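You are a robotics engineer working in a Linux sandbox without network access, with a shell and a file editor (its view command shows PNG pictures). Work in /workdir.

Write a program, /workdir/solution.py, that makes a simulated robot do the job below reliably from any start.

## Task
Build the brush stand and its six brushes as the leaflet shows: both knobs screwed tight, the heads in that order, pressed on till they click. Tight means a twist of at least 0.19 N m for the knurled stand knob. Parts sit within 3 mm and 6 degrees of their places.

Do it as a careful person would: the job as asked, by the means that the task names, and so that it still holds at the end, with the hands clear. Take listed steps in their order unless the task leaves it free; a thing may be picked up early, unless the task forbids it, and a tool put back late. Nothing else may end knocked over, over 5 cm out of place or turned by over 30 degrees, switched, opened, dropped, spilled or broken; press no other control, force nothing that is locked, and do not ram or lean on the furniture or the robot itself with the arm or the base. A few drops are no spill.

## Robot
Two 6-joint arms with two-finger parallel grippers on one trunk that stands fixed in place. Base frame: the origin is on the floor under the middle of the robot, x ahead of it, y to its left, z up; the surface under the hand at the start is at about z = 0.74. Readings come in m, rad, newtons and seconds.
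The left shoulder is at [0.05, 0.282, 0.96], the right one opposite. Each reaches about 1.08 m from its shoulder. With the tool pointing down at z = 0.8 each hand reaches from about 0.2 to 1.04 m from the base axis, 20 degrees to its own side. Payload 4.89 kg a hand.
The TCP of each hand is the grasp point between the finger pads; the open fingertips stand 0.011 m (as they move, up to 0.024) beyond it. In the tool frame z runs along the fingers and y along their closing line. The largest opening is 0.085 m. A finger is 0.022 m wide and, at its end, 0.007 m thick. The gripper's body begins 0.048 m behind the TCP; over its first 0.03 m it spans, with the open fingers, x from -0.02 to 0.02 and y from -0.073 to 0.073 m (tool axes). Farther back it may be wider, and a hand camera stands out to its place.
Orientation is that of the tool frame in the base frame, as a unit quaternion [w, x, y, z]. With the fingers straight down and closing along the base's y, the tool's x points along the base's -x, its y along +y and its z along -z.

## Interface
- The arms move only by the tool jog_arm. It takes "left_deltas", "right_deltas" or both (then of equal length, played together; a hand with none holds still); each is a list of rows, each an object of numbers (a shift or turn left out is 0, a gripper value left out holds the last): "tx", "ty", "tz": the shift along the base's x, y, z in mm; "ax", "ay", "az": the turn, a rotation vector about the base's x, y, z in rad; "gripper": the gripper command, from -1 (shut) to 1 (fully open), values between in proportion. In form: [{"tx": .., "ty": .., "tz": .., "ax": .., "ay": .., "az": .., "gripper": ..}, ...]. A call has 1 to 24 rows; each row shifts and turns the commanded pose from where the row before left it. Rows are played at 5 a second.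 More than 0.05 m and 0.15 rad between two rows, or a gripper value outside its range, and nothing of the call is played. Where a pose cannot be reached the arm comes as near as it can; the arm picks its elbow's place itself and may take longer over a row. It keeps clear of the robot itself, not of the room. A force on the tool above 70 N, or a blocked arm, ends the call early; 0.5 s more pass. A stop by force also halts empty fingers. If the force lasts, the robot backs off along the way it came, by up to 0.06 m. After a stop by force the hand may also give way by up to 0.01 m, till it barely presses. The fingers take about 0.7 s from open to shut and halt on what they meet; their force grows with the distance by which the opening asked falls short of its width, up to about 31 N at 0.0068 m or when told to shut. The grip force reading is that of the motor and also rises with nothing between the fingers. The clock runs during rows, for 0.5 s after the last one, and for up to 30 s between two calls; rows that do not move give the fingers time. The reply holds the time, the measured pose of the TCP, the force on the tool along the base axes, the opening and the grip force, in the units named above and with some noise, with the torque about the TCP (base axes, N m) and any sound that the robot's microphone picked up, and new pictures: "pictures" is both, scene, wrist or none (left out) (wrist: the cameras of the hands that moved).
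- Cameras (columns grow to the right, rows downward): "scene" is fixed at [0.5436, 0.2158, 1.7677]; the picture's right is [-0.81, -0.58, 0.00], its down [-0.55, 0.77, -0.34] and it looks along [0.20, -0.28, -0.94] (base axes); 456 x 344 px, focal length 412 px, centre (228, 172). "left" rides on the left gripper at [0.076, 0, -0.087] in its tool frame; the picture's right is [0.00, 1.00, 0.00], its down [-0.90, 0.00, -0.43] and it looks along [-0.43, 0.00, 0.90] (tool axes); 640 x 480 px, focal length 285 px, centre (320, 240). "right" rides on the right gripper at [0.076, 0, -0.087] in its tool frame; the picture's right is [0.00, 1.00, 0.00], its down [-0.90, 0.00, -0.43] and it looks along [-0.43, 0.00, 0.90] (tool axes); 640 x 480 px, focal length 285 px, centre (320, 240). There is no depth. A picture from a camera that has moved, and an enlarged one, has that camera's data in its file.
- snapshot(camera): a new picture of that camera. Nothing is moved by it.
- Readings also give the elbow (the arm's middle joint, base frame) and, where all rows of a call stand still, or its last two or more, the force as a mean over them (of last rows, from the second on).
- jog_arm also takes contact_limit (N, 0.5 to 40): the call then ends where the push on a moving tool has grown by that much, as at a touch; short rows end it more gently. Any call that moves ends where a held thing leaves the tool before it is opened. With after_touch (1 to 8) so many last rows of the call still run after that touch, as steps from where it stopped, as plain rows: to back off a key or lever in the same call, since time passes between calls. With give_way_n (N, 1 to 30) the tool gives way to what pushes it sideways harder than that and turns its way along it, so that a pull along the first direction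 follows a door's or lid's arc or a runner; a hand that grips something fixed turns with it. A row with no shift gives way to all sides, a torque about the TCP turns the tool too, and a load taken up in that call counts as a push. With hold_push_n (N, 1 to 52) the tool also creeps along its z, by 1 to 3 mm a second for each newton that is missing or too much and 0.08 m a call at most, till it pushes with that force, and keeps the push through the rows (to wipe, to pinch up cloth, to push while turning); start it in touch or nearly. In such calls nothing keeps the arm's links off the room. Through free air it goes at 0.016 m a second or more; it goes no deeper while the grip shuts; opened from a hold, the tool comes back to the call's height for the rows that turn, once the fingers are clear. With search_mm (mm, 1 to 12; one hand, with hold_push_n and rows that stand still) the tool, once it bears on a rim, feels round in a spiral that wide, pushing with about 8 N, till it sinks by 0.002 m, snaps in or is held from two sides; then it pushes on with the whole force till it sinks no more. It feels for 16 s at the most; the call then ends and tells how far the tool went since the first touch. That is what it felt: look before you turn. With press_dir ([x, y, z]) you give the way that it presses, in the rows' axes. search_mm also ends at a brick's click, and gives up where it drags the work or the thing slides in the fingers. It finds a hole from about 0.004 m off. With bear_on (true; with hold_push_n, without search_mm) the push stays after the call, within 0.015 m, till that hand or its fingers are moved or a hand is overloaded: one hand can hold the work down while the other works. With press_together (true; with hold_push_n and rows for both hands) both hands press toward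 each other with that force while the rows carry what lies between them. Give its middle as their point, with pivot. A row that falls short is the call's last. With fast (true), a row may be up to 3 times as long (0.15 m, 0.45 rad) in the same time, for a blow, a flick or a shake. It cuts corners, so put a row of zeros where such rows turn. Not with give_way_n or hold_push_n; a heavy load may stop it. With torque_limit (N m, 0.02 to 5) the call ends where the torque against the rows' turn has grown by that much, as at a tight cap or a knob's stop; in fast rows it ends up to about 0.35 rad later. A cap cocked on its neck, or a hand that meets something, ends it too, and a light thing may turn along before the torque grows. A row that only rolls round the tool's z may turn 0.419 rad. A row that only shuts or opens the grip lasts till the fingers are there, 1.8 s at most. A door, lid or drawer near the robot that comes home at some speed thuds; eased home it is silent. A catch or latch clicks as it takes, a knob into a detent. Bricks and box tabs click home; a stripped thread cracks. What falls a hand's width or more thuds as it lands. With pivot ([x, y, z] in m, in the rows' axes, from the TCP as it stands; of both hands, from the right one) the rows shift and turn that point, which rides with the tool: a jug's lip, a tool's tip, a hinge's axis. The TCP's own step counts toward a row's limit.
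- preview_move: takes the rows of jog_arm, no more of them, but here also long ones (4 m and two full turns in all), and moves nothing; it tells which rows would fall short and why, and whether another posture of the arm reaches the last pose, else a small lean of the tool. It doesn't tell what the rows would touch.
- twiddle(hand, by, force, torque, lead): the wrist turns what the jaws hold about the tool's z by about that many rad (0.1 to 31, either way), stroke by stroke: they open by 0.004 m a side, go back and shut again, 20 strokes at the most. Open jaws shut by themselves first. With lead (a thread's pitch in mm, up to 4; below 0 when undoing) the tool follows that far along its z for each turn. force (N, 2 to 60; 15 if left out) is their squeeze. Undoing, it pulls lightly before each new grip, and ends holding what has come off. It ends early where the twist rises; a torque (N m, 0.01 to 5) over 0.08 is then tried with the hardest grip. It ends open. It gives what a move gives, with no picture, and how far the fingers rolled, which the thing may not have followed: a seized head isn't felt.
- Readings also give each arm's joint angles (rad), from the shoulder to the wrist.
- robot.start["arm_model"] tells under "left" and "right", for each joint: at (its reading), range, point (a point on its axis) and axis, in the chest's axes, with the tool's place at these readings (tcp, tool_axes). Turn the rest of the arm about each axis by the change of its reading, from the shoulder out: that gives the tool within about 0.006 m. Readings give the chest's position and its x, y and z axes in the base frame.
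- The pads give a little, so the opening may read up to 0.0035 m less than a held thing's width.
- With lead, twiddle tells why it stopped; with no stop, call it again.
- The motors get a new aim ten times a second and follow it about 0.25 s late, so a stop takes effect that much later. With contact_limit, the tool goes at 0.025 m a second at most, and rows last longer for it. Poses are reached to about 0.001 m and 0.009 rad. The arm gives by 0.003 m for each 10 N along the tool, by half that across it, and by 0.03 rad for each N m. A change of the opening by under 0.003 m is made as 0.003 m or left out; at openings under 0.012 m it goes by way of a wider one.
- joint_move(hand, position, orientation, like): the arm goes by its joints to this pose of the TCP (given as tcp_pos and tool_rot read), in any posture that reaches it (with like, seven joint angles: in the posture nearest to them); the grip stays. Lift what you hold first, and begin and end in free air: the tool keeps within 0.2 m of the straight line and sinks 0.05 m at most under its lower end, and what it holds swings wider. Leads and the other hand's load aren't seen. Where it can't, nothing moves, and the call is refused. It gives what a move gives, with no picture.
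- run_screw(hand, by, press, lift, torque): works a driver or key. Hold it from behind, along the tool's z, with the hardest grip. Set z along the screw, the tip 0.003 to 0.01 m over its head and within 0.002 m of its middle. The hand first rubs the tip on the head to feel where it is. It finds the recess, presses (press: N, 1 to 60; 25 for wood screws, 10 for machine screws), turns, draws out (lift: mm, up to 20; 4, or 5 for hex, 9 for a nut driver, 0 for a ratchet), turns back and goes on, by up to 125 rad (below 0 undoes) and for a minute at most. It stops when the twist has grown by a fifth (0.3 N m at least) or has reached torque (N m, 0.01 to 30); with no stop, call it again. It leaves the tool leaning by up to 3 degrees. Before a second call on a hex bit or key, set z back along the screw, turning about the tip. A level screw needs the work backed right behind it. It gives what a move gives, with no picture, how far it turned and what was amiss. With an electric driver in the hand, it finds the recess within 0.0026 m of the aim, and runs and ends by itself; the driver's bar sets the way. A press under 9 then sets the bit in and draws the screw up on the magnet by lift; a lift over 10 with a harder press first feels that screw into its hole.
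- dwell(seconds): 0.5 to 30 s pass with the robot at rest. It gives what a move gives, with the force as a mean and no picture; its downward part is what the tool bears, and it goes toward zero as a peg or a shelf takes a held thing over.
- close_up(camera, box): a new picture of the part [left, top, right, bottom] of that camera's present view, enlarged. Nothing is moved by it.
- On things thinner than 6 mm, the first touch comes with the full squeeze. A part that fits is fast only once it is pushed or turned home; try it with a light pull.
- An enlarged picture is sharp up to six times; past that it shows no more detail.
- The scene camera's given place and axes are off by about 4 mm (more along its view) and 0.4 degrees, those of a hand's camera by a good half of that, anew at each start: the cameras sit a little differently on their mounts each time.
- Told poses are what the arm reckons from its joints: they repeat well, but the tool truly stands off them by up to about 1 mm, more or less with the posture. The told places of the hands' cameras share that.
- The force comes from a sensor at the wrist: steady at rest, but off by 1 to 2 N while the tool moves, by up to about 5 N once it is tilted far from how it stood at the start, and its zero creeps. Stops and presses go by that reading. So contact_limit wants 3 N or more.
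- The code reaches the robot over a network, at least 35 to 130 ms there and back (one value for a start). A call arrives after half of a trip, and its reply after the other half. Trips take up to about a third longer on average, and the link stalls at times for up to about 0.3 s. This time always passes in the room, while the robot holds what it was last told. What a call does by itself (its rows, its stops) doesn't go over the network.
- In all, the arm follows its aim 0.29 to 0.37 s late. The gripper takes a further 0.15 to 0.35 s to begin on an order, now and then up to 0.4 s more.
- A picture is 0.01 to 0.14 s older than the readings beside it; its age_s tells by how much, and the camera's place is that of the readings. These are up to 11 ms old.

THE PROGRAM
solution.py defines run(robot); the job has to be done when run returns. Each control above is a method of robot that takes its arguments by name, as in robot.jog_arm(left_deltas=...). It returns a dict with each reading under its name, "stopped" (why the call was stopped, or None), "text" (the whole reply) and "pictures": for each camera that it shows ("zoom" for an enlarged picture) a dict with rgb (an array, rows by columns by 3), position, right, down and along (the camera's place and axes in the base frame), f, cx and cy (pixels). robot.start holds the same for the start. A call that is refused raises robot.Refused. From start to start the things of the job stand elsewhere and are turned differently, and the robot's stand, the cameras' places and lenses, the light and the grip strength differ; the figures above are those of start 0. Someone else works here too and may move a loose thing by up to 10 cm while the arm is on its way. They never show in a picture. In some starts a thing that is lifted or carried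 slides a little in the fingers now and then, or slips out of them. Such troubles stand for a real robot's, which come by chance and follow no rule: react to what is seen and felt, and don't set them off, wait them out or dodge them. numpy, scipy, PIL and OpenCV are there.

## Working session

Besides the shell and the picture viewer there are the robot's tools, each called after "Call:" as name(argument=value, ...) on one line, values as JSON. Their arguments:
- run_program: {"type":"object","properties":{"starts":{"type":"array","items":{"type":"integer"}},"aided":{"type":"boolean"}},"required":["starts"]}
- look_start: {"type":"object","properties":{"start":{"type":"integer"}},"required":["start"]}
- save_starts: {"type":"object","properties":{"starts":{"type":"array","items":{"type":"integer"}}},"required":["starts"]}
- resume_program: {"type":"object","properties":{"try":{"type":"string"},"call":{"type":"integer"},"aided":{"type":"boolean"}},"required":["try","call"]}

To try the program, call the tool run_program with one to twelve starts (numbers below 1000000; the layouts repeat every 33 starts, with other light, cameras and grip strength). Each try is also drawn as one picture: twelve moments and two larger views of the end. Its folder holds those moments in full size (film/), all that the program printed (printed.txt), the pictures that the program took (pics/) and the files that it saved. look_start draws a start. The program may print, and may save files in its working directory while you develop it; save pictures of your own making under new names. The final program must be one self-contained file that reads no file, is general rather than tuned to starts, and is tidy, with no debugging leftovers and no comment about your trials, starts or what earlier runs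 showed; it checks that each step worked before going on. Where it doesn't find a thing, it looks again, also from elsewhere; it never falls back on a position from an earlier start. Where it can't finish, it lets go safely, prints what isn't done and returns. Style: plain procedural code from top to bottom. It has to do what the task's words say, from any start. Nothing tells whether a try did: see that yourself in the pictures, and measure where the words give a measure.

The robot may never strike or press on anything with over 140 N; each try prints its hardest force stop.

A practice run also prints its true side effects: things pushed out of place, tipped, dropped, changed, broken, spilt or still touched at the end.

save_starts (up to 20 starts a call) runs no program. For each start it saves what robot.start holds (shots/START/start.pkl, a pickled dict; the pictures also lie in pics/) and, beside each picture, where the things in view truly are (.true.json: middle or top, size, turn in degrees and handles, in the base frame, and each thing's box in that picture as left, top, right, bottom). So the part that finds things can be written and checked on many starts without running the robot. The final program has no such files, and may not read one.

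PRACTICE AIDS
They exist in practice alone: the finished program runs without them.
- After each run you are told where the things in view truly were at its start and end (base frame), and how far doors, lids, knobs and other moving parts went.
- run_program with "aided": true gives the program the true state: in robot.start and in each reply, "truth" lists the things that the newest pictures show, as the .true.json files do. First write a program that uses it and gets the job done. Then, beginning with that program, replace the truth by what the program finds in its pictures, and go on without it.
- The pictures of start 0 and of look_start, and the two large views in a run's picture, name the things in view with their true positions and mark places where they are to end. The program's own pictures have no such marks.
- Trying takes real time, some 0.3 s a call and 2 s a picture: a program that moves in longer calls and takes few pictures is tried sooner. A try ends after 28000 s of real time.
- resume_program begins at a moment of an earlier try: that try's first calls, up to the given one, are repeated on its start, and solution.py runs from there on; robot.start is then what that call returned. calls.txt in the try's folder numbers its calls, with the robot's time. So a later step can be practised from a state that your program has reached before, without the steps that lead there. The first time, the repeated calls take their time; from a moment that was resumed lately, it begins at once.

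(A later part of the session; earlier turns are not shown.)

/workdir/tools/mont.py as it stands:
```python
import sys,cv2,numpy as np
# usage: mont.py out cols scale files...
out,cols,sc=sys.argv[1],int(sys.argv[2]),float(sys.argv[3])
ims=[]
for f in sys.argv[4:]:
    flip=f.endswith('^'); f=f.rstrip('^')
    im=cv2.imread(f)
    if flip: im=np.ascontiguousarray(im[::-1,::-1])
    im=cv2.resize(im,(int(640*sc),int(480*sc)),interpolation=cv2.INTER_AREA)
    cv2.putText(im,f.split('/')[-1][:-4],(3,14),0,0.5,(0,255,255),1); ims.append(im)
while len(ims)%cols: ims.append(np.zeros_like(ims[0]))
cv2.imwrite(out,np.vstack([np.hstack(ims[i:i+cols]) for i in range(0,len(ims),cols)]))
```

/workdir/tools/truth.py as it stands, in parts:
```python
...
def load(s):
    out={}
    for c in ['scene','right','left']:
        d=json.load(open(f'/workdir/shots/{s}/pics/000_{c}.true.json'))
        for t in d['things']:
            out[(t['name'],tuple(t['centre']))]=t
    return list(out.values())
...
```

View /workdir/v/a.png

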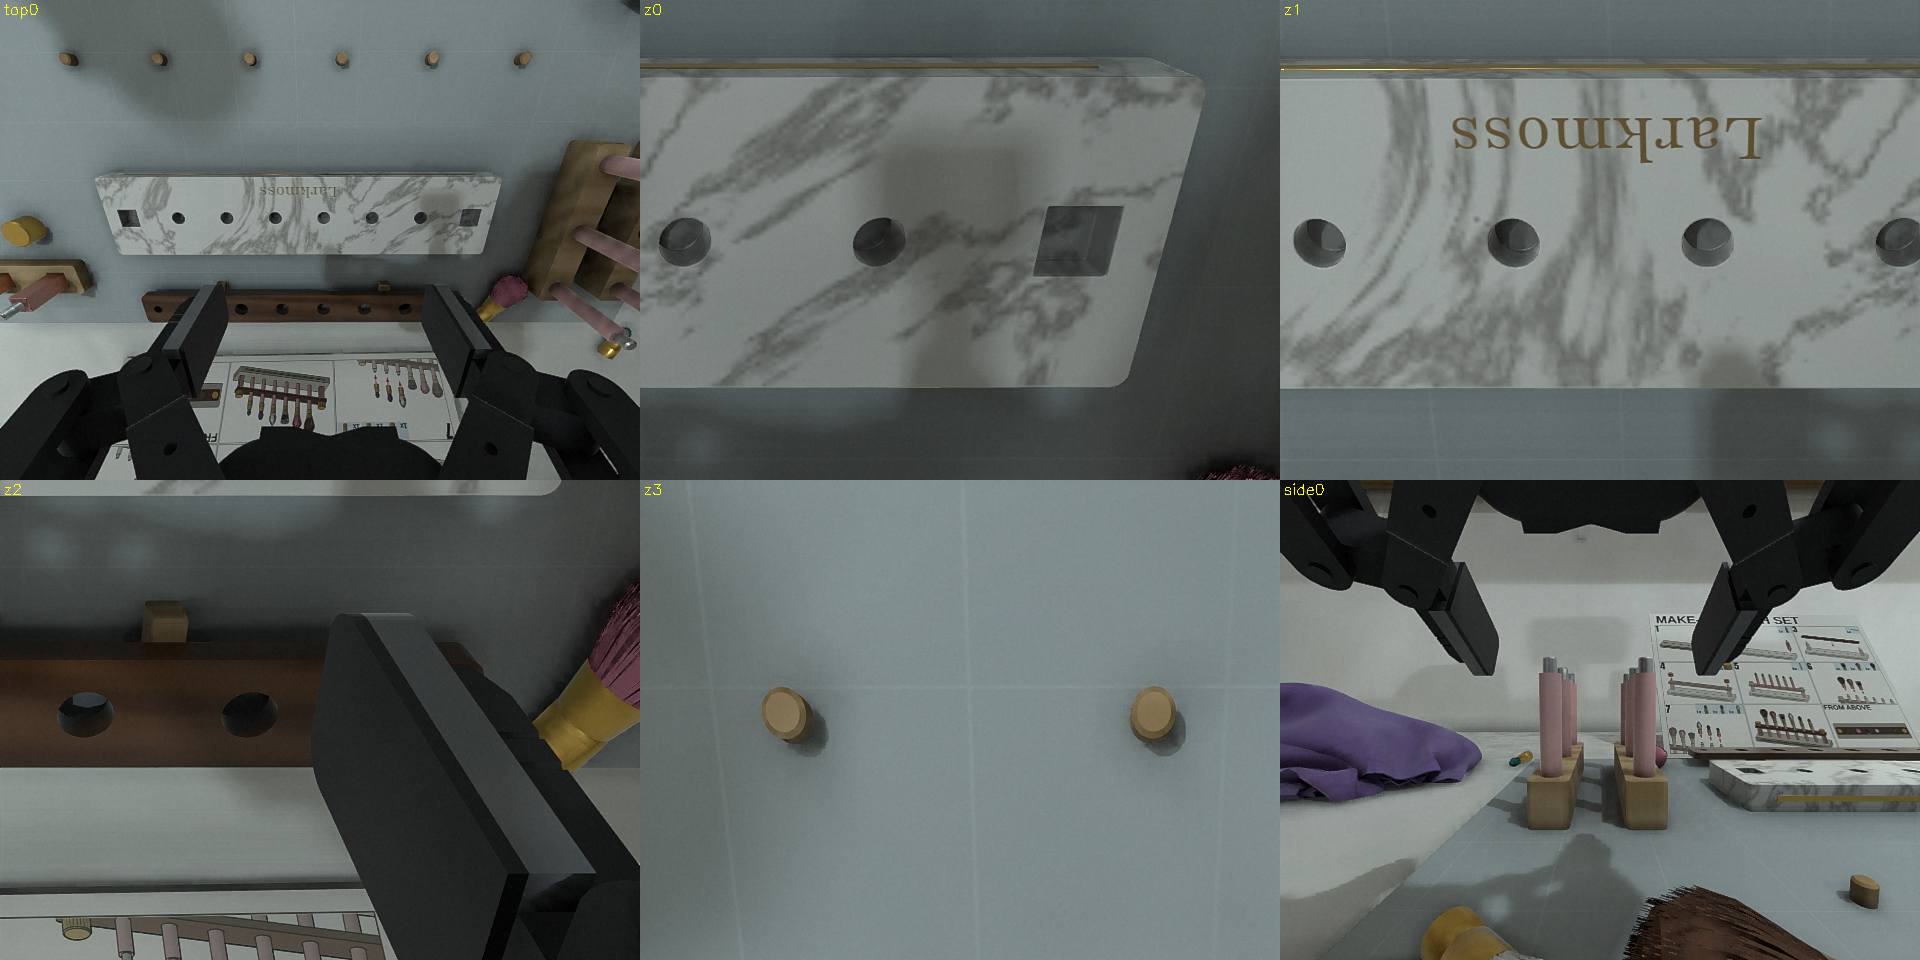

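View /workdir/v/b.png

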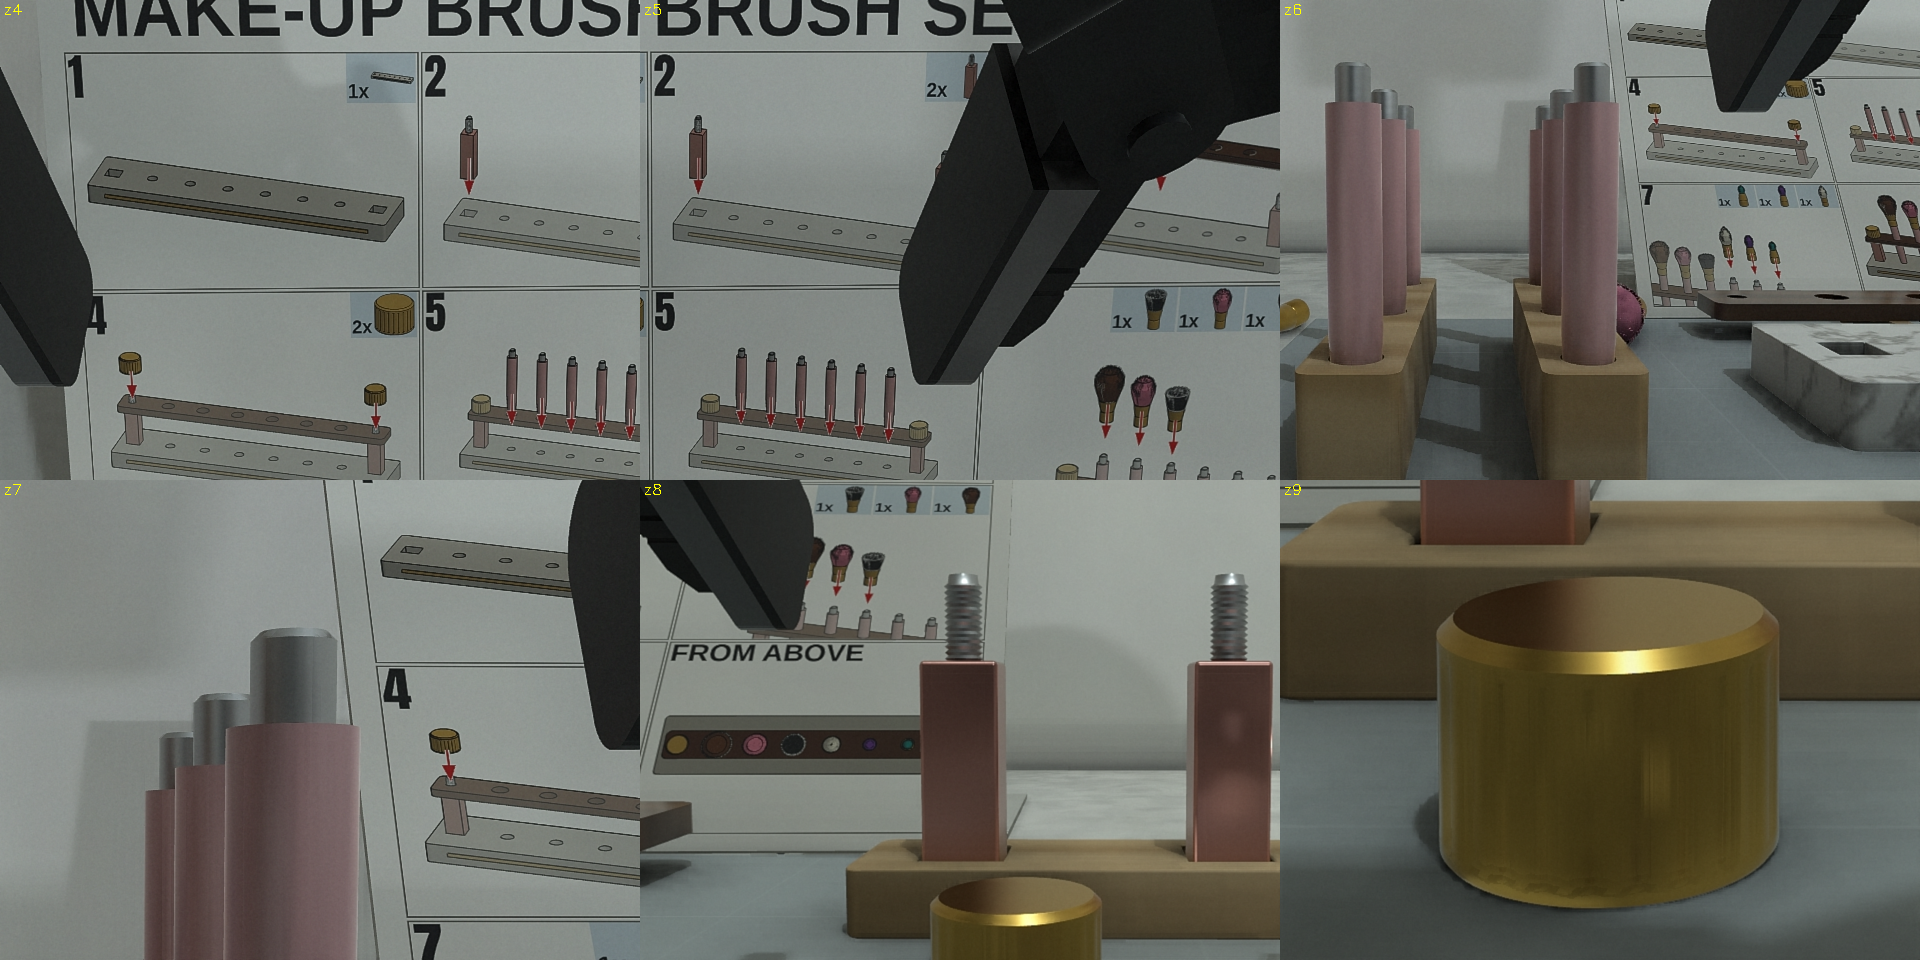

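```bash
cd /workdir; cat > tools/vis.py <<'E'
import numpy as np, cv2, pickle, json
def L(f):
    if f.endswith('.pkl'): return pickle.load(open(f,'rb'))
    d=json.load(open(f[:-4]+'.json')); d={k:(np.array(v) if isinstance(v,list) else v) for k,v in d.items()}
    d['rgb']=cv2.imread(f)[:,:,::-1].copy(); return d
def proj(pic,P):
    d=np.array(P)-pic['position']; z=d@pic['along']
    return np.stack([pic['cx']+pic['f']*(d@pic['right'])/z, pic['cy']+pic['f']*(d@pic['down'])/z],-1)
def ray(pic,u,v):
    return pic['along']+pic['right']*(u-pic['cx'])/pic['f']+pic['down']*(v-pic['cy'])/pic['f']
def onplane(pic,u,v,axis,val):
    d=ray(pic,u,v); return pic['position']+d*(val-pic['position'][axis])/d[axis]
def rect(pic,o,a,b,na,nb,res):
    # columns along a, rows along b
    i,j=np.meshgrid(np.arange(na)*res,np.arange(nb)*res)
    P=np.array(o)+i[...,None]*np.array(a)+j[...,None]*np.array(b)
    uv=(proj(pic,P)-0.5).astype(np.float32)
    return cv2.remap(pic['rgb'],uv[...,0],uv[...,1],cv2.INTER_LINEAR)
E
python3 - <<'E'
import sys; sys.path.insert(0,'tools')
from vis import *
R='runs/005_start20/'
np.set_printoptions(precision=4,suppress=True)
p=L(R+'top0.pkl')
print('base holes',[onplane(p,u,218,2,0.778)[:2] for u in [128.5,178.5,226.5,275.5,324,372.5,420.5,470.5]])
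print('base corners',[onplane(p,u,v,2,0.778)[:2] for u,v in [(95,178),(502,178),(118,254),(484,254)]])
print('pegs',[onplane(p,u,59,2,0.768)[:2] for u in [66,157,250,342,434,526]])
p=L(R+'z0.pkl')
print('sq',[onplane(p,u-640,v,2,0.778)[:2] for u,v in [(1047,206),(1124,206),(1108,276),(1033,276)]])
print('rd',[onplane(p,u-640,v,2,0.778)[:2] for u,v in [(853,243),(905,243),(881,217),(877,266)]])
print('edge',[onplane(p,u-640,v,2,0.778)[:2] for u,v in [(900,77),(900,387),(1172,230)]])
p=L(R+'z2.pkl')
print('rail hole',[onplane(p,u,v-480,2,0.776)[:2] for u,v in [(221,716),(278,716),(250,692),(250,737),(57,716),(113,716)]])
print('rail support',[onplane(p,u,v-480,2,0.768)[:2] for u,v in [(142,615),(187,615)]])
p=L(R+'z3.pkl')
print('peg',[onplane(p,u-640,v-480,2,0.768)[:2] for u,v in [(1130,712),(1176,712),(762,712),(808,712)]])
p=L(R+'z6.pkl')
f=lambda u,v: onplane(p,640-(u-1280),480-v,0,0.766)[1:]
print('handle',f(1574,68),f(1609,68),f(1590,62),f(1563,102),f(1618,102),f(1562,355),f(1615,355),f(1590,358))
p=L(R+'z8.pkl')
f=lambda u,v,x: onplane(p,640-(u-640),480-(v-480),0,x)[1:]
print('post',f(945,600,.886),f(981,600,.886),f(963,573,.886),f(920,661,.878),f(998,661,.878),f(920,861,.878),f(848,870,.872),f(848,937,.872))
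E
```

```text
base holes [array([ 0.8162, -0.0515]), array([ 0.8162, -0.0066]), array([0.8162, 0.0367]), array([0.8162, 0.0808]), array([0.8162, 0.1245]), array([0.8162, 0.1682]), array([0.8162, 0.2114]), array([0.8162, 0.2565])]
base corners [array([ 0.7801, -0.0695]), array([0.78 , 0.275]), array([ 0.853 , -0.0721]), array([0.853 , 0.2778])]
pegs [array([ 0.6933, -0.069 ]), array([ 0.6932, -0.001 ]), array([0.6932, 0.0685]), array([0.6932, 0.1372]), array([0.6931, 0.206 ]), array([0.6931, 0.2749])]
sq [array([0.8079, 0.2479]), array([0.8079, 0.265 ]), array([0.8247, 0.2654]), array([0.8247, 0.2483])]
rd [array([0.8167, 0.206 ]), array([0.8167, 0.2177]), array([0.8105, 0.2114]), array([0.8223, 0.2123])]
edge [array([0.7792, 0.2106]), array([0.8535, 0.2225]), array([0.8136, 0.2771])]
rail hole [array([0.9215, 0.2045]), array([0.9215, 0.2197]), array([0.9135, 0.2112]), array([0.9285, 0.2131]), array([0.9215, 0.1608]), array([0.9215, 0.1757])]
rail support [array([0.8947, 0.1825]), array([0.8947, 0.1944])]
peg [array([0.6923, 0.1323]), array([0.6923, 0.1408]), array([0.6923, 0.0635]), array([0.6923, 0.0721])]
handle [0.3568 0.8627] [0.3481 0.8627] [0.3529 0.8641] [0.3594 0.8543] [0.3458 0.8543] [0.359  0.7902] [0.3455 0.7902] [0.3519 0.7894]
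post [-0.1491  0.8252] [-0.1566  0.8253] [-0.1529  0.8308] [-0.1454  0.8123] [-0.161   0.8123] [-0.1448  0.7717] [-0.1319  0.7711] [-0.1316  0.7576]
```

```bash
cd /workdir
cat > tools/lib1.py <<'E'
import numpy as np, cv2, os, time, pickle, sys
from scipy.spatial.transform import Rotation as Rot
np.set_printoptions(precision=4,suppress=True,linewidth=150)
S={}
X,Y,Z=np.eye(3)
SIDE={'left':1,'right':-1}
def upd(r):
    S['r']=r; return r
def pose(h):
    r=S['r']; q=r[h+'_tool_rot']
    return np.array(r[h+'_tcp_pos']), Rot.from_quat([q[1],q[2],q[3],q[0]]).as_matrix()
DOWN=np.diag([-1.,1,-1])
def rz(a): return Rot.from_rotvec([0,0,np.radians(a)]).as_matrix()
def ry(a): return Rot.from_rotvec([0,np.radians(a),0]).as_matrix()
def rx(a): return Rot.from_rotvec([np.radians(a),0,0]).as_matrix()
def unit(v): return v/np.linalg.norm(v)
def wrist(h,p,z):
    s=SIDE[h]; w=p-0.242*z-np.array([0.06,0.42*s,0.96])
    d=np.hypot(w[0],w[1]); phi=np.arctan2(w[1],w[0])+s*np.arcsin(0.134/d)
    er=np.array([np.cos(phi),np.sin(phi),0]); el=np.array([-er[1],er[0],0])
    a=unit(np.cross(z,el)); return w,phi,er,el,a
def ik(h,p,R):
    s=SIDE[h]; z=R[:,2]; w,phi,er,el,a=wrist(h,np.array(p),z)
    P=w-0.1*a; r,hh=P@er,P[2]; L=np.hypot(r,hh)
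    q4=np.arccos(np.clip((L*L-0.425**2-0.392**2)/(2*0.425*0.392),-1,1))
    q2=np.arctan2(r,hh)-np.arctan2(0.392*np.sin(q4),0.425+0.392*np.cos(q4))
    q5=q2+q4-np.arctan2(-a[2],a@er); q6=np.arccos(-s*z@el)
    q7=np.arctan2(np.cross(-a,R[:,0])@z,-a@R[:,0])
    return np.array([-s*phi,q2,0,q4,q5,q6,-s*q7]),0.817-L
def frame(h,p,z,roll):
    a=wrist(h,p,z)[4]; x=-a*np.cos(roll)+np.cross(z,-a)*np.sin(roll)
    return np.column_stack([x,np.cross(z,x),z])
def rows_of(p0,R0,p1,R1,n):
    d=(p1-p0)*1000/n; w=Rot.from_matrix(R1@R0.T).as_rotvec()/n
    return [dict(zip(('tx','ty','tz','ax','ay','az'),map(float,[*d,*w]))) for _ in range(n)]
def go(robot,h,p,R=None,g=None,step=0.04,**kw):
    p0,R0=pose(h); p=np.array(p,float)
    if R is None: R=R0
    r0=-SIDE[h]*ik(h,p0,R0)[0][6]; r1=-SIDE[h]*ik(h,p,R)[0][6]
    ang=np.arccos(np.clip(R0[:,2]@R[:,2],-1,1))
    n=max(1,int(np.ceil(max(np.linalg.norm(p-p0)/step,(ang+abs(r1-r0))/0.12))))
    rows=[]; pa,Ra=p0,R0
    for i in range(1,n+1):
        t=i/n; pb=p0+(p-p0)*t; Rb=frame(h,pb,unit(R0[:,2]*(1-t)+R[:,2]*t),r0+(r1-r0)*t)
        rows+=rows_of(pa,Ra,pb,Rb,max(1,int(np.ceil(Rot.from_matrix(Rb@Ra.T).magnitude()/0.148)))); pa,Ra=pb,Rb
    if g is not None: rows[0]['gripper']=g
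    for i in range(0,len(rows),24):
        r=upd(robot.jog_arm(**{h+'_deltas':rows[i:i+24]},**kw))
        if r['stopped']: print('STOP',r['stopped']); break
    return r
def err(h,p,R):
    p0,R0=pose(h); return (p0-p)*1000, Rot.from_matrix(R0@R.T).as_rotvec()*1000
def grip(robot,h,w):
    g=float(np.clip(w/0.085*2-1,-1,1))
    return upd(robot.jog_arm(**{h+'_deltas':[{'gripper':g}]}))
def save(pic,name):
    cv2.imwrite(name+'.png',pic['rgb'][:,:,::-1])
    pickle.dump({k:v for k,v in pic.items()},open(name+'.pkl','wb'))
def proj(pic,P):
    d=np.array(P)-pic['position']; z=d@pic['along']
    return np.array([pic['cx']+pic['f']*(d@pic['right'])/z, pic['cy']+pic['f']*(d@pic['down'])/z])
def campic(h):
    p,R=pose(h)
    return dict(position=p+R@[0.076,0,-0.087],right=R[:,1],down=R@[-0.902,0,-0.431],along=R@[-0.431,0,0.902],f=285,cx=320,cy=240)
def zoom(robot,h,P,k,name):
    u=proj(campic(h),P); w,hh=640/k,480/k
    l=min(max(u[0]-w/2,0),640-w); t=min(max(u[1]-hh/2,0),480-hh)
    r=upd(robot.close_up(camera=h,box=[l,t,l+w,t+hh])) if 0 else robot.close_up(camera=h,box=[l,t,l+w,t+hh]); pic=r['pictures']['zoom']; pic['tool']=pose(h); save(pic,name); return r
def snap(robot,h,name):
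    r=robot.snapshot(camera=h); pic=r['pictures'][h]; pic['tool']=pose(h) if h in SIDE else None; pic['poses']={k:pose(k) for k in SIDE}; save(pic,name); return r
def brief(h,tag=''):
    r=S['r']; print(tag,'t',r['time_s'],'p',r[h+'_tcp_pos'],'F',r[h+'_wrist_force'],'T',r[h+'_wrist_torque'],'open',r[h+'_opening'],r[h+'_gripper_force'],'stop',r['stopped'],
      [l for l in r['text'].split('\n') if not l.startswith(('left_','right_','time_s','chest')) and 'joints allow' not in l])
E
cat tools/lib1.py > solution.py; cat >> solution.py <<'E'
def run(robot):
    upd(robot.start)
    for h in SIDE: print(ik(h,*pose(h)), robot.start[h+'_joint angles'])
    T={t['name']:t for t in robot.start['truth']}
    T['concealer brush head']=dict(centre=[0.997,0.497,0.747])
    for name,t in T.items():
        if 'head' not in name: continue
        c=np.array(t['centre']); h='left' if c[1]>0 else 'right'
        R=DOWN
        p=c+[0.04,0,0.17]
        if c[0]>0.9: p=c+[-0.03,0,0.17]; R=ry(-10)@DOWN
        go(robot,h,[p[0],p[1],0.98],R)
        go(robot,h,p,R); print(name,err(h,p,R))
        for i in range(3):
            go(robot,h,p,R); print('   ',err(h,p,R))
        r=zoom(robot,h,c,6,name[:4]); print([ (t['name'],t['centre'],t['size'],t['yaw'],t['tilt']) for t in r['truth'] if 'head' in t['name']]); print(list(r.keys()))
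    go(robot,'left',[0.7,0.3,1.0],DOWN)
    go(robot,'left',[0.72,0.06,1.0],rz(90)@DOWN)
    R=rz(90)@ry(-60)@DOWN
    go(robot,'right',[0.72,-0.3,1.05],R)
    go(robot,'right',[0.72,-0.10,1.06],R)
    for w in (0.085,0.04,0.018):
        brief('left',str(w)); grip(robot,'left',w); brief('left'); snap(robot,'right',f'gx{int(w*1000)}')
        zoom(robot,'right',[0.72,0.06,1.02],2.5,f'gz{int(w*1000)}')
    go(robot,'left',[0.72,0.06,1.0],DOWN)
    snap(robot,'right','gy')
    snap(robot,'left','own')
    print(pose('left'),pose('right'))
E
```

```text
(no output)
```

Call:
run_program(starts=[20], aided=true)

```text
start 20: the program ran to its end; ended at 59 s after 53 calls; force stops 0; side effects: none; picture: runs/006_start20/film.png
truly, at the start (base frame, m): brush rail middle [0.921, 0.1, 0.772], turned -90.0 degrees; square stand post middle [0.886, -0.152, 0.794], turned -90.0 degrees; square stand post middle [0.886, -0.208, 0.794], turned -90.0 degrees; brush handle middle [0.766, 0.41, 0.81], turned -90.0 degrees; brush handle middle [0.766, 0.35, 0.81], turned -90.0 degrees; brush handle middle [0.826, 0.41, 0.81], turned -90.0 degrees; brush handle middle [0.826, 0.35, 0.81], turned -90.0 degrees; brush handle middle [0.886, 0.41, 0.81], turned -90.0 degrees; brush handle middle [0.886, 0.35, 0.81], turned -90.0 degrees; knurled stand knob middle [0.833, -0.168, 0.767], turned -151.0 degrees; knurled stand knob middle [0.716, -0.237, 0.767], turned -159.0 degrees; powder brush head middle [0.641, 0.339, 0.773], turned -110.0 degrees; blusher brush head middle [0.912, 0.313, 0.77], turned 41.0 degrees; buffing brush head middle [0.798, -0.388, 0.752], turned 115.0 degrees; highlighter brush head middle [0.643, 0.399, 0.769], turned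 -26.0 degrees; blending brush head middle [0.771, -0.216, 0.766], turned 17.0 degrees
truly, at the end (base frame, m): brush rail middle [0.921, 0.1, 0.772], turned -90.0 degrees; square stand post middle [0.886, -0.152, 0.794], turned -90.0 degrees; square stand post middle [0.886, -0.208, 0.794], turned -90.0 degrees; brush handle middle [0.766, 0.41, 0.81], turned -90.0 degrees; brush handle middle [0.766, 0.35, 0.81], turned -90.0 degrees; brush handle middle [0.826, 0.41, 0.81], turned -90.0 degrees; brush handle middle [0.826, 0.35, 0.81], turned -90.0 degrees; brush handle middle [0.886, 0.41, 0.81], turned -90.0 degrees; brush handle middle [0.886, 0.35, 0.81], turned -90.0 degrees; knurled stand knob middle [0.833, -0.168, 0.767], turned -151.0 degrees; knurled stand knob middle [0.716, -0.237, 0.767], turned -159.0 degrees; powder brush head middle [0.641, 0.339, 0.773], turned -110.0 degrees; blusher brush head middle [0.912, 0.313, 0.77], turned 41.0 degrees; buffing brush head middle [0.798, -0.388, 0.752], turned 115.0 degrees; highlighter brush head middle [0.643, 0.399, 0.769], turned -26.0 degrees; blending brush head middle [0.771, -0.216, 0.766], turned 17.0 degrees
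; it has an f, cx and cy of its own', 'truth', 'pictures']
blending brush head (array([-0.2,  0.1,  0.3]), array([0., 4., 2.]))
    (array([ 0.2,  0.1, -0.2]), array([-2., -6.,  2.]))
    (array([0.4, 0. , 0.1]), array([ 5.9999,  4.    , -7.9999]))
    (array([-0.7, -0.3, -0.2]), array([-4., -6.,  4.]))
[('powder brush head', [0.641, 0.339, 0.773], [0.036, 0.036, 0.07], -110.0, 79), ('blusher brush head', [0.912, 0.313, 0.77], [0.03, 0.03, 0.063], 41.0, 82), ('buffing brush head', [0.798, -0.388, 0.752], [0.03, 0.03, 0.051], 115.0, 82), ('highlighter brush head', [0.643, 0.399, 0.769], [0.023, 0.023, 0.067], -26.0, 84), ('blending brush head', [0.771, -0.216, 0.766], [0.016, 0.016, 0.053], 17.0, 90)]
['stopped', 'text', '6.00 times; it has an f, cx and cy of its own', 'truth', 'pictures']
concealer brush head (array([-0.5, -0.6,  0.8]), array([1.8188, 4.2628, 2.1675]))
    (array([ 0.4,  0.7, -0.3]), array([ 2.6895, -5.7005, -7.7948]))
    (array([-0.5, -0.4,  0.2]), array([-6.3282,  4.2627,  3.4631]))
    (array([ 0.6, -0.4,  0.2]), array([ 5.8025, -5.7005,  2.5152]))
[('powder brush head', [0.641, 0.339, 0.773], [0.036, 0.036, 0.07], -110.0, 79), ('blusher brush head', [0.912, 0.313, 0.77], [0.03, 0.03, 0.063], 41.0, 82), ('buffing brush head', [0.798, -0.388, 0.752], [0.03, 0.03, 0.051], 115.0, 82), ('highlighter brush head', [0.643, 0.399, 0.769], [0.023, 0.023, 0.067], -26.0, 84), ('blending brush head', [0.771, -0.216, 0.766], [0.016, 0.016, 0.053], 17.0, 90)]
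['stopped', 'text', '6.00 times; it has an f, cx and cy of its own', 'truth', 'pictures']
0.085 t 50.8 p [0.7204, 0.0594, 1.0013] F [0.5, 0.4, -0.5] T [-0.06, 0.09, -0.01] open 0.0851 0.1 stop None []
 t 51.7 p [0.7205, 0.059, 1.0012] F [0.6, 0.7, -0.8] T [-0.11, 0.08, 0.0] open 0.0851 0.1 stop None []
0.04 t 51.7 p [0.7205, 0.059, 1.0012] F [0.6, 0.7, -0.8] T [-0.11, 0.08, 0.0] open 0.0851 0.1 stop None []
 t 53.4 p [0.7205, 0.059, 1.0012] F [0.8, 0.1, -0.6] T [-0.03, 0.11, 0.0] open 0.0399 0.0 stop None []
0.018 t 53.4 p [0.7205, 0.059, 1.0012] F [0.8, 0.1, -0.6] T [-0.03, 0.11, 0.0] open 0.0399 0.0 stop None []
 t 54.9 p [0.7205, 0.059, 1.0012] F [0.5, 0.1, -0.4] T [-0.02, 0.07, -0.01] open 0.0178 0.1 stop None []
(array([0.7207, 0.0607, 0.9997]), array([[-1.   , -0.002, -0.006],
       [-0.002,  1.   , -0.   ],
       [ 0.006,  0.   , -1.   ]])) (array([ 0.7198, -0.0999,  1.0602]), array([[ 0.0012, -1.    , -0.0007],
       [-0.5013, -0.0012,  0.8653],
       [-0.8653, -0.0007, -0.5013]]))
```

```bash
cd /workdir; R=runs/006_start20; grep -v "^\[(" $R/printed.txt | cut -c1-170 | head -28; python3 tools/mont.py v/a.png 3 1 $R/powd.png $R/blus.png $R/buff.png $R/high.png $R/blen.png $R/conc.png;  python3 tools/mont.py v/b.png 3 0.9 $R/gx85.png^ $R/gx18.png^ $R/gy.png^ $R/gz85.png^ $R/gz18.png^ $R/own.png
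```

```text
(array([-0.1444,  0.0224,  0.    ,  1.7995,  1.8219,  1.5708, -0.1444]), np.float64(0.3083360011269012)) [-0.145, 0.023, 0.0, 1.799, 1.822, 1.571, -0.145]
(array([0.267 , 0.1385, 0.    , 1.7197, 1.8582, 1.5708, 0.267 ]), np.float64(0.28328586544146483)) [0.267, 0.138, 0.0, 1.719, 1.859, 1.571, 0.267]
powder brush head (array([-0.7, -0.3,  0.3]), array([ 0., -2.,  0.]))
    (array([0.3, 0.9, 0.2]), array([-2., -4.,  0.]))
    (array([ 0.3, -0.2, -0.7]), array([-2., -4.,  0.]))
    (array([-0.7, -0.3,  0.5]), array([-2.,  6.,  0.]))
['stopped', 'text', '6.00 times; it has an f, cx and cy of its own', 'truth', 'pictures']
blusher brush head (array([0. , 0.3, 0.1]), array([-0.1743, -5.7005,  1.9923]))
    (array([0.4, 0.3, 0.1]), array([-0.1744,  4.2628,  1.9931]))
    (array([-0.1, -0.6, -0.2]), array([ 0.5229, -5.7005, -5.9768]))
    (array([ 0.1,  0.6, -0.1]), array([-0.1744,  2.2694,  1.993 ]))
['stopped', 'text', '6.00 times; it has an f, cx and cy of its own', 'truth', 'pictures']
buffing brush head (array([0.5, 0.1, 0.2]), array([-2., -2.,  2.]))
    (array([-0.4,  0.3,  0.3]), array([-2., -4.,  2.]))
    (array([ 0.5,  0.1, -0.9]), array([-2.    ,  5.9999, -7.9999]))
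    (array([-0.4,  0.1,  0.5]), array([ 7.9999, -4.    ,  2.    ]))
['stopped', 'text', '6.00 times; it has an f, cx and cy of its own', 'truth', 'pictures']
highlighter brush head (array([ 0.7, -0.4,  0.9]), array([2., 4., 0.]))
    (array([ 0.8,  0.6, -0.1]), array([2., 4., 0.]))
    (array([-0.9, -0.6, -0.4]), array([ 2., -6.,  0.]))
    (array([ 0.4,  0.4, -0.5]), array([2., 4., 0.]))
['stopped', 'text', '6.00 times; it has an f, cx and cy of its own', 'truth', 'pictures']
blending brush head (array([-0.2,  0.1,  0.3]), array([0., 4., 2.]))
    (array([ 0.2,  0.1, -0.2]), array([-2., -6.,  2.]))
    (array([0.4, 0. , 0.1]), array([ 5.9999,  4.    , -7.9999]))
    (array([-0.7, -0.3, -0.2]), array([-4., -6.,  4.]))
['stopped', 'text', '6.00 times; it has an f, cx and cy of its own', 'truth', 'pictures']
concealer brush head (array([-0.5, -0.6,  0.8]), array([1.8188, 4.2628, 2.1675]))
```

View /workdir/v/a.png

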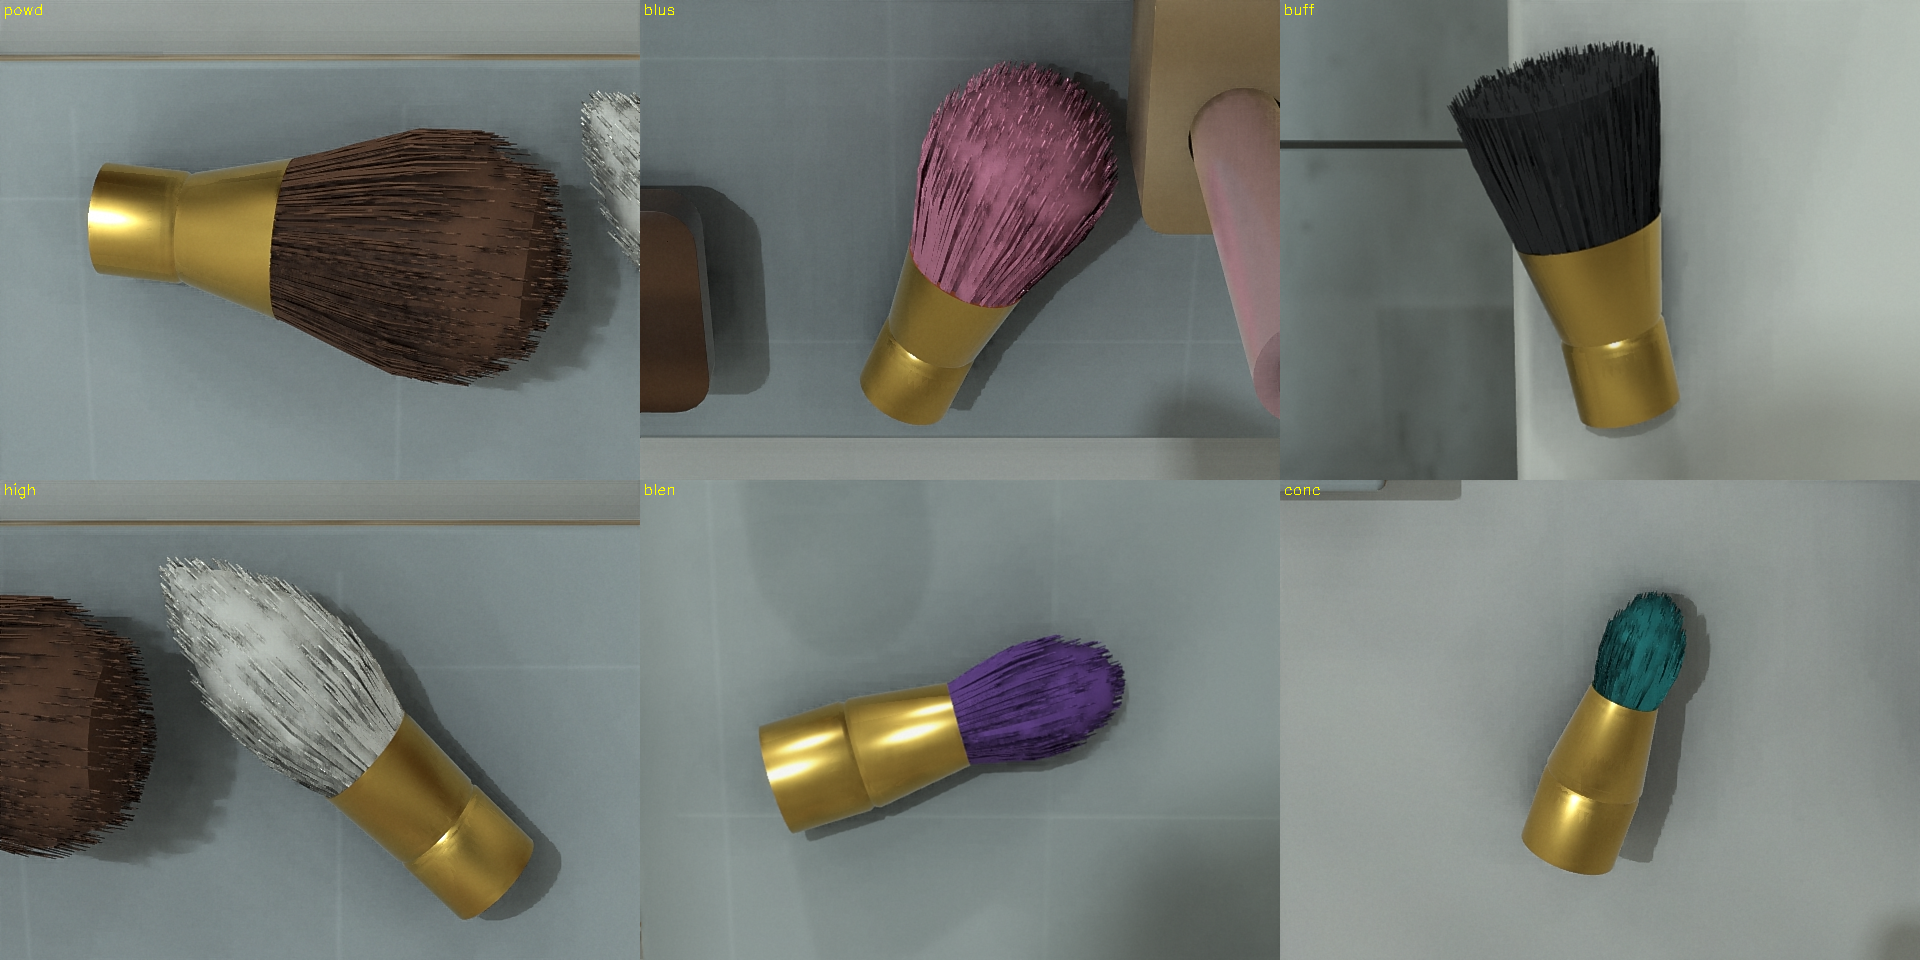

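View /workdir/v/b.png

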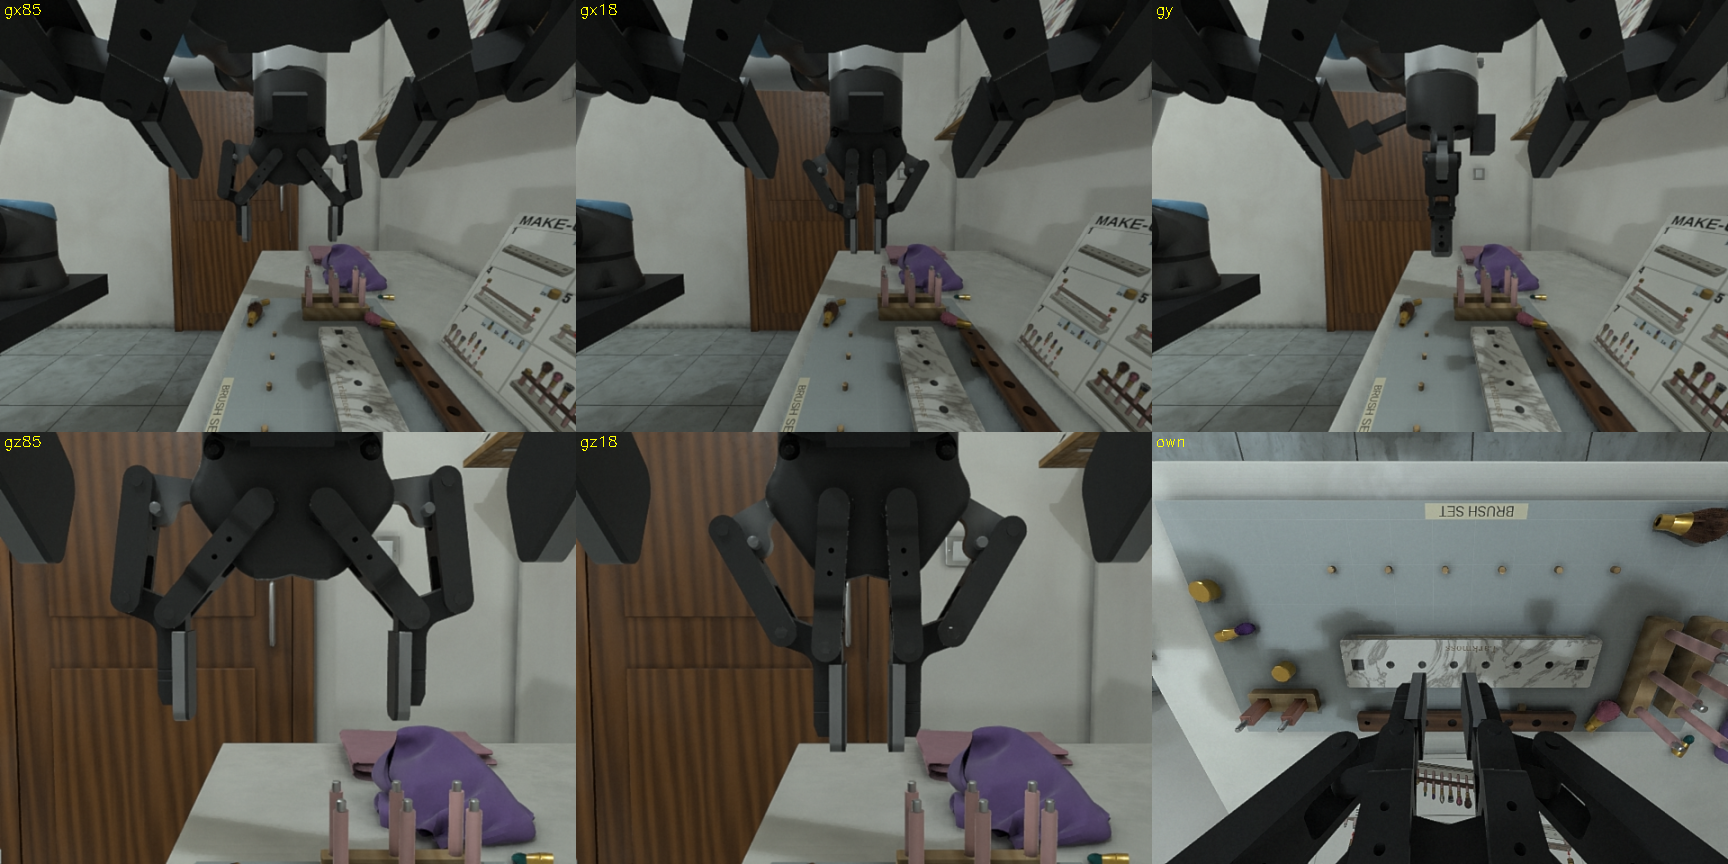

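```bash
cd /workdir; python3 - <<'E'
import sys; sys.path.insert(0,'tools')
from vis import *
R='runs/006_start20/'
np.set_printoptions(precision=1,suppress=True)
def grid(im,x0,y0,res,step=10):
    im=np.ascontiguousarray(im[:,:,::-1])
    im=np.clip(im*1.8,0,255).astype(np.uint8)
    for v in range(-200,200,step):
        c=int((v-x0)/res); r=int((v-y0)/res)
        cv2.line(im,(c,0),(c,im.shape[0]),(0,200,0),1); cv2.line(im,(0,r),(im.shape[1],r),(0,200,0),1)
        cv2.putText(im,str(v),(c+1,10),0,0.35,(0,255,255),1); cv2.putText(im,str(v),(1,r-1),0,0.35,(0,255,255),1)
    return im
ims=[]
for f,ax,x0,n in [('gz18',1,-80,400),('gz85',1,-80,400),('gy',0,-70,500)]:
    p=L(R+f+'.pkl'); tp,tR=L(R+'gx18.pkl')['poses']['left'] if ax else p['poses']['left']
    im=rect(p,tp+tR[:,ax]*x0/1000-tR[:,2]*0.19,tR[:,ax],tR[:,2],n,560,0.0004)
    ims.append(grid(im,x0,-190,0.4))
cv2.imwrite('v/a.png',np.hstack(ims))
E
cat tools/lib1.py > solution.py; cat >> solution.py <<'E'
def run(robot):
    upd(robot.start)
    h='right'
    p=np.array([0.75,-0.15,0.95])
    go(robot,h,p,DOWN)
    def show(tag):
        print(tag,*err(h,p,DOWN),S['r']['time_s'])
    show('arrive')
    for i in range(3):
        upd(robot.jog_arm(right_deltas=[{}])); show('zero')
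    upd(robot.dwell(seconds=2)); show('dwell')
    for k,v,n in [('tx',0.3,6),('tx',-0.3,6),('tz',-1,4),('ay',0.003,5),('ty',2,3),('ty',-2,3)]:
        for i in range(n):
            upd(robot.jog_arm(right_deltas=[{k:v}])); show(f'{k} {v}')
    for i in range(3):
        upd(robot.jog_arm(right_deltas=[{'tz':10}]*2+[{}]*4)); show('up')
        upd(robot.jog_arm(right_deltas=[{'tz':-10}]*2+[{}]*4)); show('down')
E
```

```text
(no output)
```

View /workdir/v/a.png

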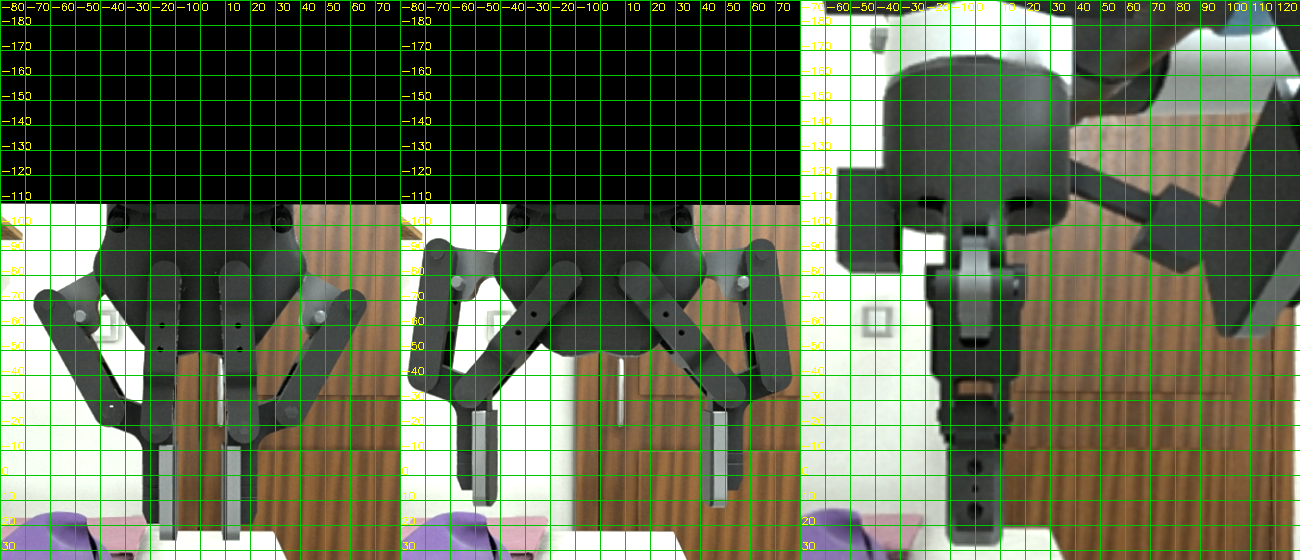

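Call:
run_program(starts=[20])

```text
start 20: the program ran to its end; ended at 43 s after 38 calls; force stops 0; side effects: none; picture: runs/007_start20/film.png
truly, at the start (base frame, m): brush rail middle [0.921, 0.1, 0.772], turned -90.0 degrees; square stand post middle [0.886, -0.152, 0.794], turned -90.0 degrees; square stand post middle [0.886, -0.208, 0.794], turned -90.0 degrees; brush handle middle [0.766, 0.41, 0.81], turned -90.0 degrees; brush handle middle [0.766, 0.35, 0.81], turned -90.0 degrees; brush handle middle [0.826, 0.41, 0.81], turned -90.0 degrees; brush handle middle [0.826, 0.35, 0.81], turned -90.0 degrees; brush handle middle [0.886, 0.41, 0.81], turned -90.0 degrees; brush handle middle [0.886, 0.35, 0.81], turned -90.0 degrees; knurled stand knob middle [0.833, -0.168, 0.767], turned -151.0 degrees; knurled stand knob middle [0.716, -0.237, 0.767], turned -159.0 degrees; powder brush head middle [0.641, 0.339, 0.773], turned -110.0 degrees; blusher brush head middle [0.912, 0.313, 0.77], turned 41.0 degrees; buffing brush head middle [0.798, -0.388, 0.752], turned 115.0 degrees; highlighter brush head middle [0.643, 0.399, 0.769], turned -26.0 degrees; blending brush head middle [0.771, -0.216, 0.766], turned 17.0 degrees
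truly, at the end (base frame, m): brush rail middle [0.921, 0.1, 0.772], turned -90.0 degrees; square stand post middle [0.886, -0.152, 0.794], turned -90.0 degrees; square stand post middle [0.886, -0.208, 0.794], turned -90.0 degrees; brush handle middle [0.766, 0.41, 0.81], turned -90.0 degrees; brush handle middle [0.766, 0.35, 0.81], turned -90.0 degrees; brush handle middle [0.826, 0.41, 0.81], turned -90.0 degrees; brush handle middle [0.826, 0.35, 0.81], turned -90.0 degrees; brush handle middle [0.886, 0.41, 0.81], turned -90.0 degrees; brush handle middle [0.886, 0.35, 0.81], turned -90.0 degrees; knurled stand knob middle [0.833, -0.168, 0.767], turned -151.0 degrees; knurled stand knob middle [0.716, -0.237, 0.767], turned -159.0 degrees; powder brush head middle [0.641, 0.339, 0.773], turned -110.0 degrees; blusher brush head middle [0.912, 0.313, 0.77], turned 41.0 degrees; buffing brush head middle [0.798, -0.388, 0.752], turned 115.0 degrees; highlighter brush head middle [0.643, 0.399, 0.769], turned -26.0 degrees; blending brush head middle [0.771, -0.216, 0.766], turned 17.0 degrees
arrive [ 0.1  0.2 -0.6] [0. 2. 0.] 2.0
zero [ 0.   0.3 -0.7] [0. 0. 0.] 2.9
zero [ 0.   0.2 -0.7] [0. 0. 0.] 3.8
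zero [ 0.   0.3 -0.7] [0. 0. 0.] 4.7
dwell [ 0.   0.2 -0.7] [0. 0. 0.] 7.3
tx 0.3 [ 0.   0.2 -0.7] [0. 0. 0.] 8.2
tx 0.3 [ 0.8  0.6 -0.6] [0. 0. 0.] 9.1
tx 0.3 [ 0.8  0.6 -0.6] [0. 0. 0.] 10.0
tx 0.3 [ 0.8  0.6 -0.6] [0. 0. 0.] 10.9
tx 0.3 [ 1.8  0.4 -0.6] [0. 0. 0.] 11.8
tx 0.3 [ 1.8  0.4 -0.6] [0. 0. 0.] 12.7
tx -0.3 [ 1.8  0.4 -0.6] [0. 0. 0.] 13.6
tx -0.3 [ 1.8  0.4 -0.6] [0. 0. 0.] 14.5
tx -0.3 [ 0.9  0.3 -0.6] [0. 0. 0.] 15.4
tx -0.3 [ 1.   0.3 -0.6] [0. 0. 0.] 16.3
tx -0.3 [ 1.   0.3 -0.6] [0. 0. 0.] 17.2
tx -0.3 [ 0.   0.4 -0.4] [0. 0. 0.] 18.1
tz -1 [-0.1  0.3 -0.4] [0. 0. 0.] 19.0
tz -1 [-0.1  0.5 -2.2] [0. 0. 0.] 19.9
tz -1 [-0.1  0.4 -3.5] [0. 0. 0.] 20.8
tz -1 [ 0.   0.5 -4.3] [0. 0. 0.] 21.7
ay 0.003 [ 0.   0.5 -4.3] [0. 0. 0.] 22.6
ay 0.003 [-0.1  0.5 -4.3] [0. 8. 0.] 23.5
ay 0.003 [ 0.   0.5 -4.3] [0. 8. 0.] 24.4
ay 0.003 [ 0.   0.5 -4.3] [0. 8. 0.] 25.3
ay 0.003 [ 0.2  0.6 -4.2] [ 0.     15.9997  0.    ] 26.2
ty 2 [ 0.1  2.6 -4.4] [ 0.     17.9995  0.    ] 27.1
ty 2 [ 0.1  4.4 -4.5] [ 0.     17.9995  0.    ] 28.0
ty 2 [ 0.1  6.5 -4.3] [ 0.     17.9995  0.    ] 28.9
ty -2 [ 0.2  4.5 -4.3] [ 0.     17.9995  0.    ] 29.8
ty -2 [ 0.   2.5 -4.4] [ 0.     17.9995  0.    ] 30.7
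ty -2 [ 0.2  0.2 -4.3] [ 0.     17.9995  0.    ] 31.6
up [ 0.   0.5 15.7] [ 0.     17.9995  0.    ] 33.5
down [ 0.   0.5 -4.2] [ 0.     17.9995  0.    ] 35.4
up [-0.2  0.7 15.6] [ 0.     17.9995  0.    ] 37.3
down [ 0.3  0.9 -3.5] [ 0.     17.9995  0.    ] 39.2
up [-0.2  0.8 15.7] [ 0.     17.9995  0.    ] 41.1
down [-0.3  0.3 -4.1] [ 0.     17.9995  0.    ] 43.0
```

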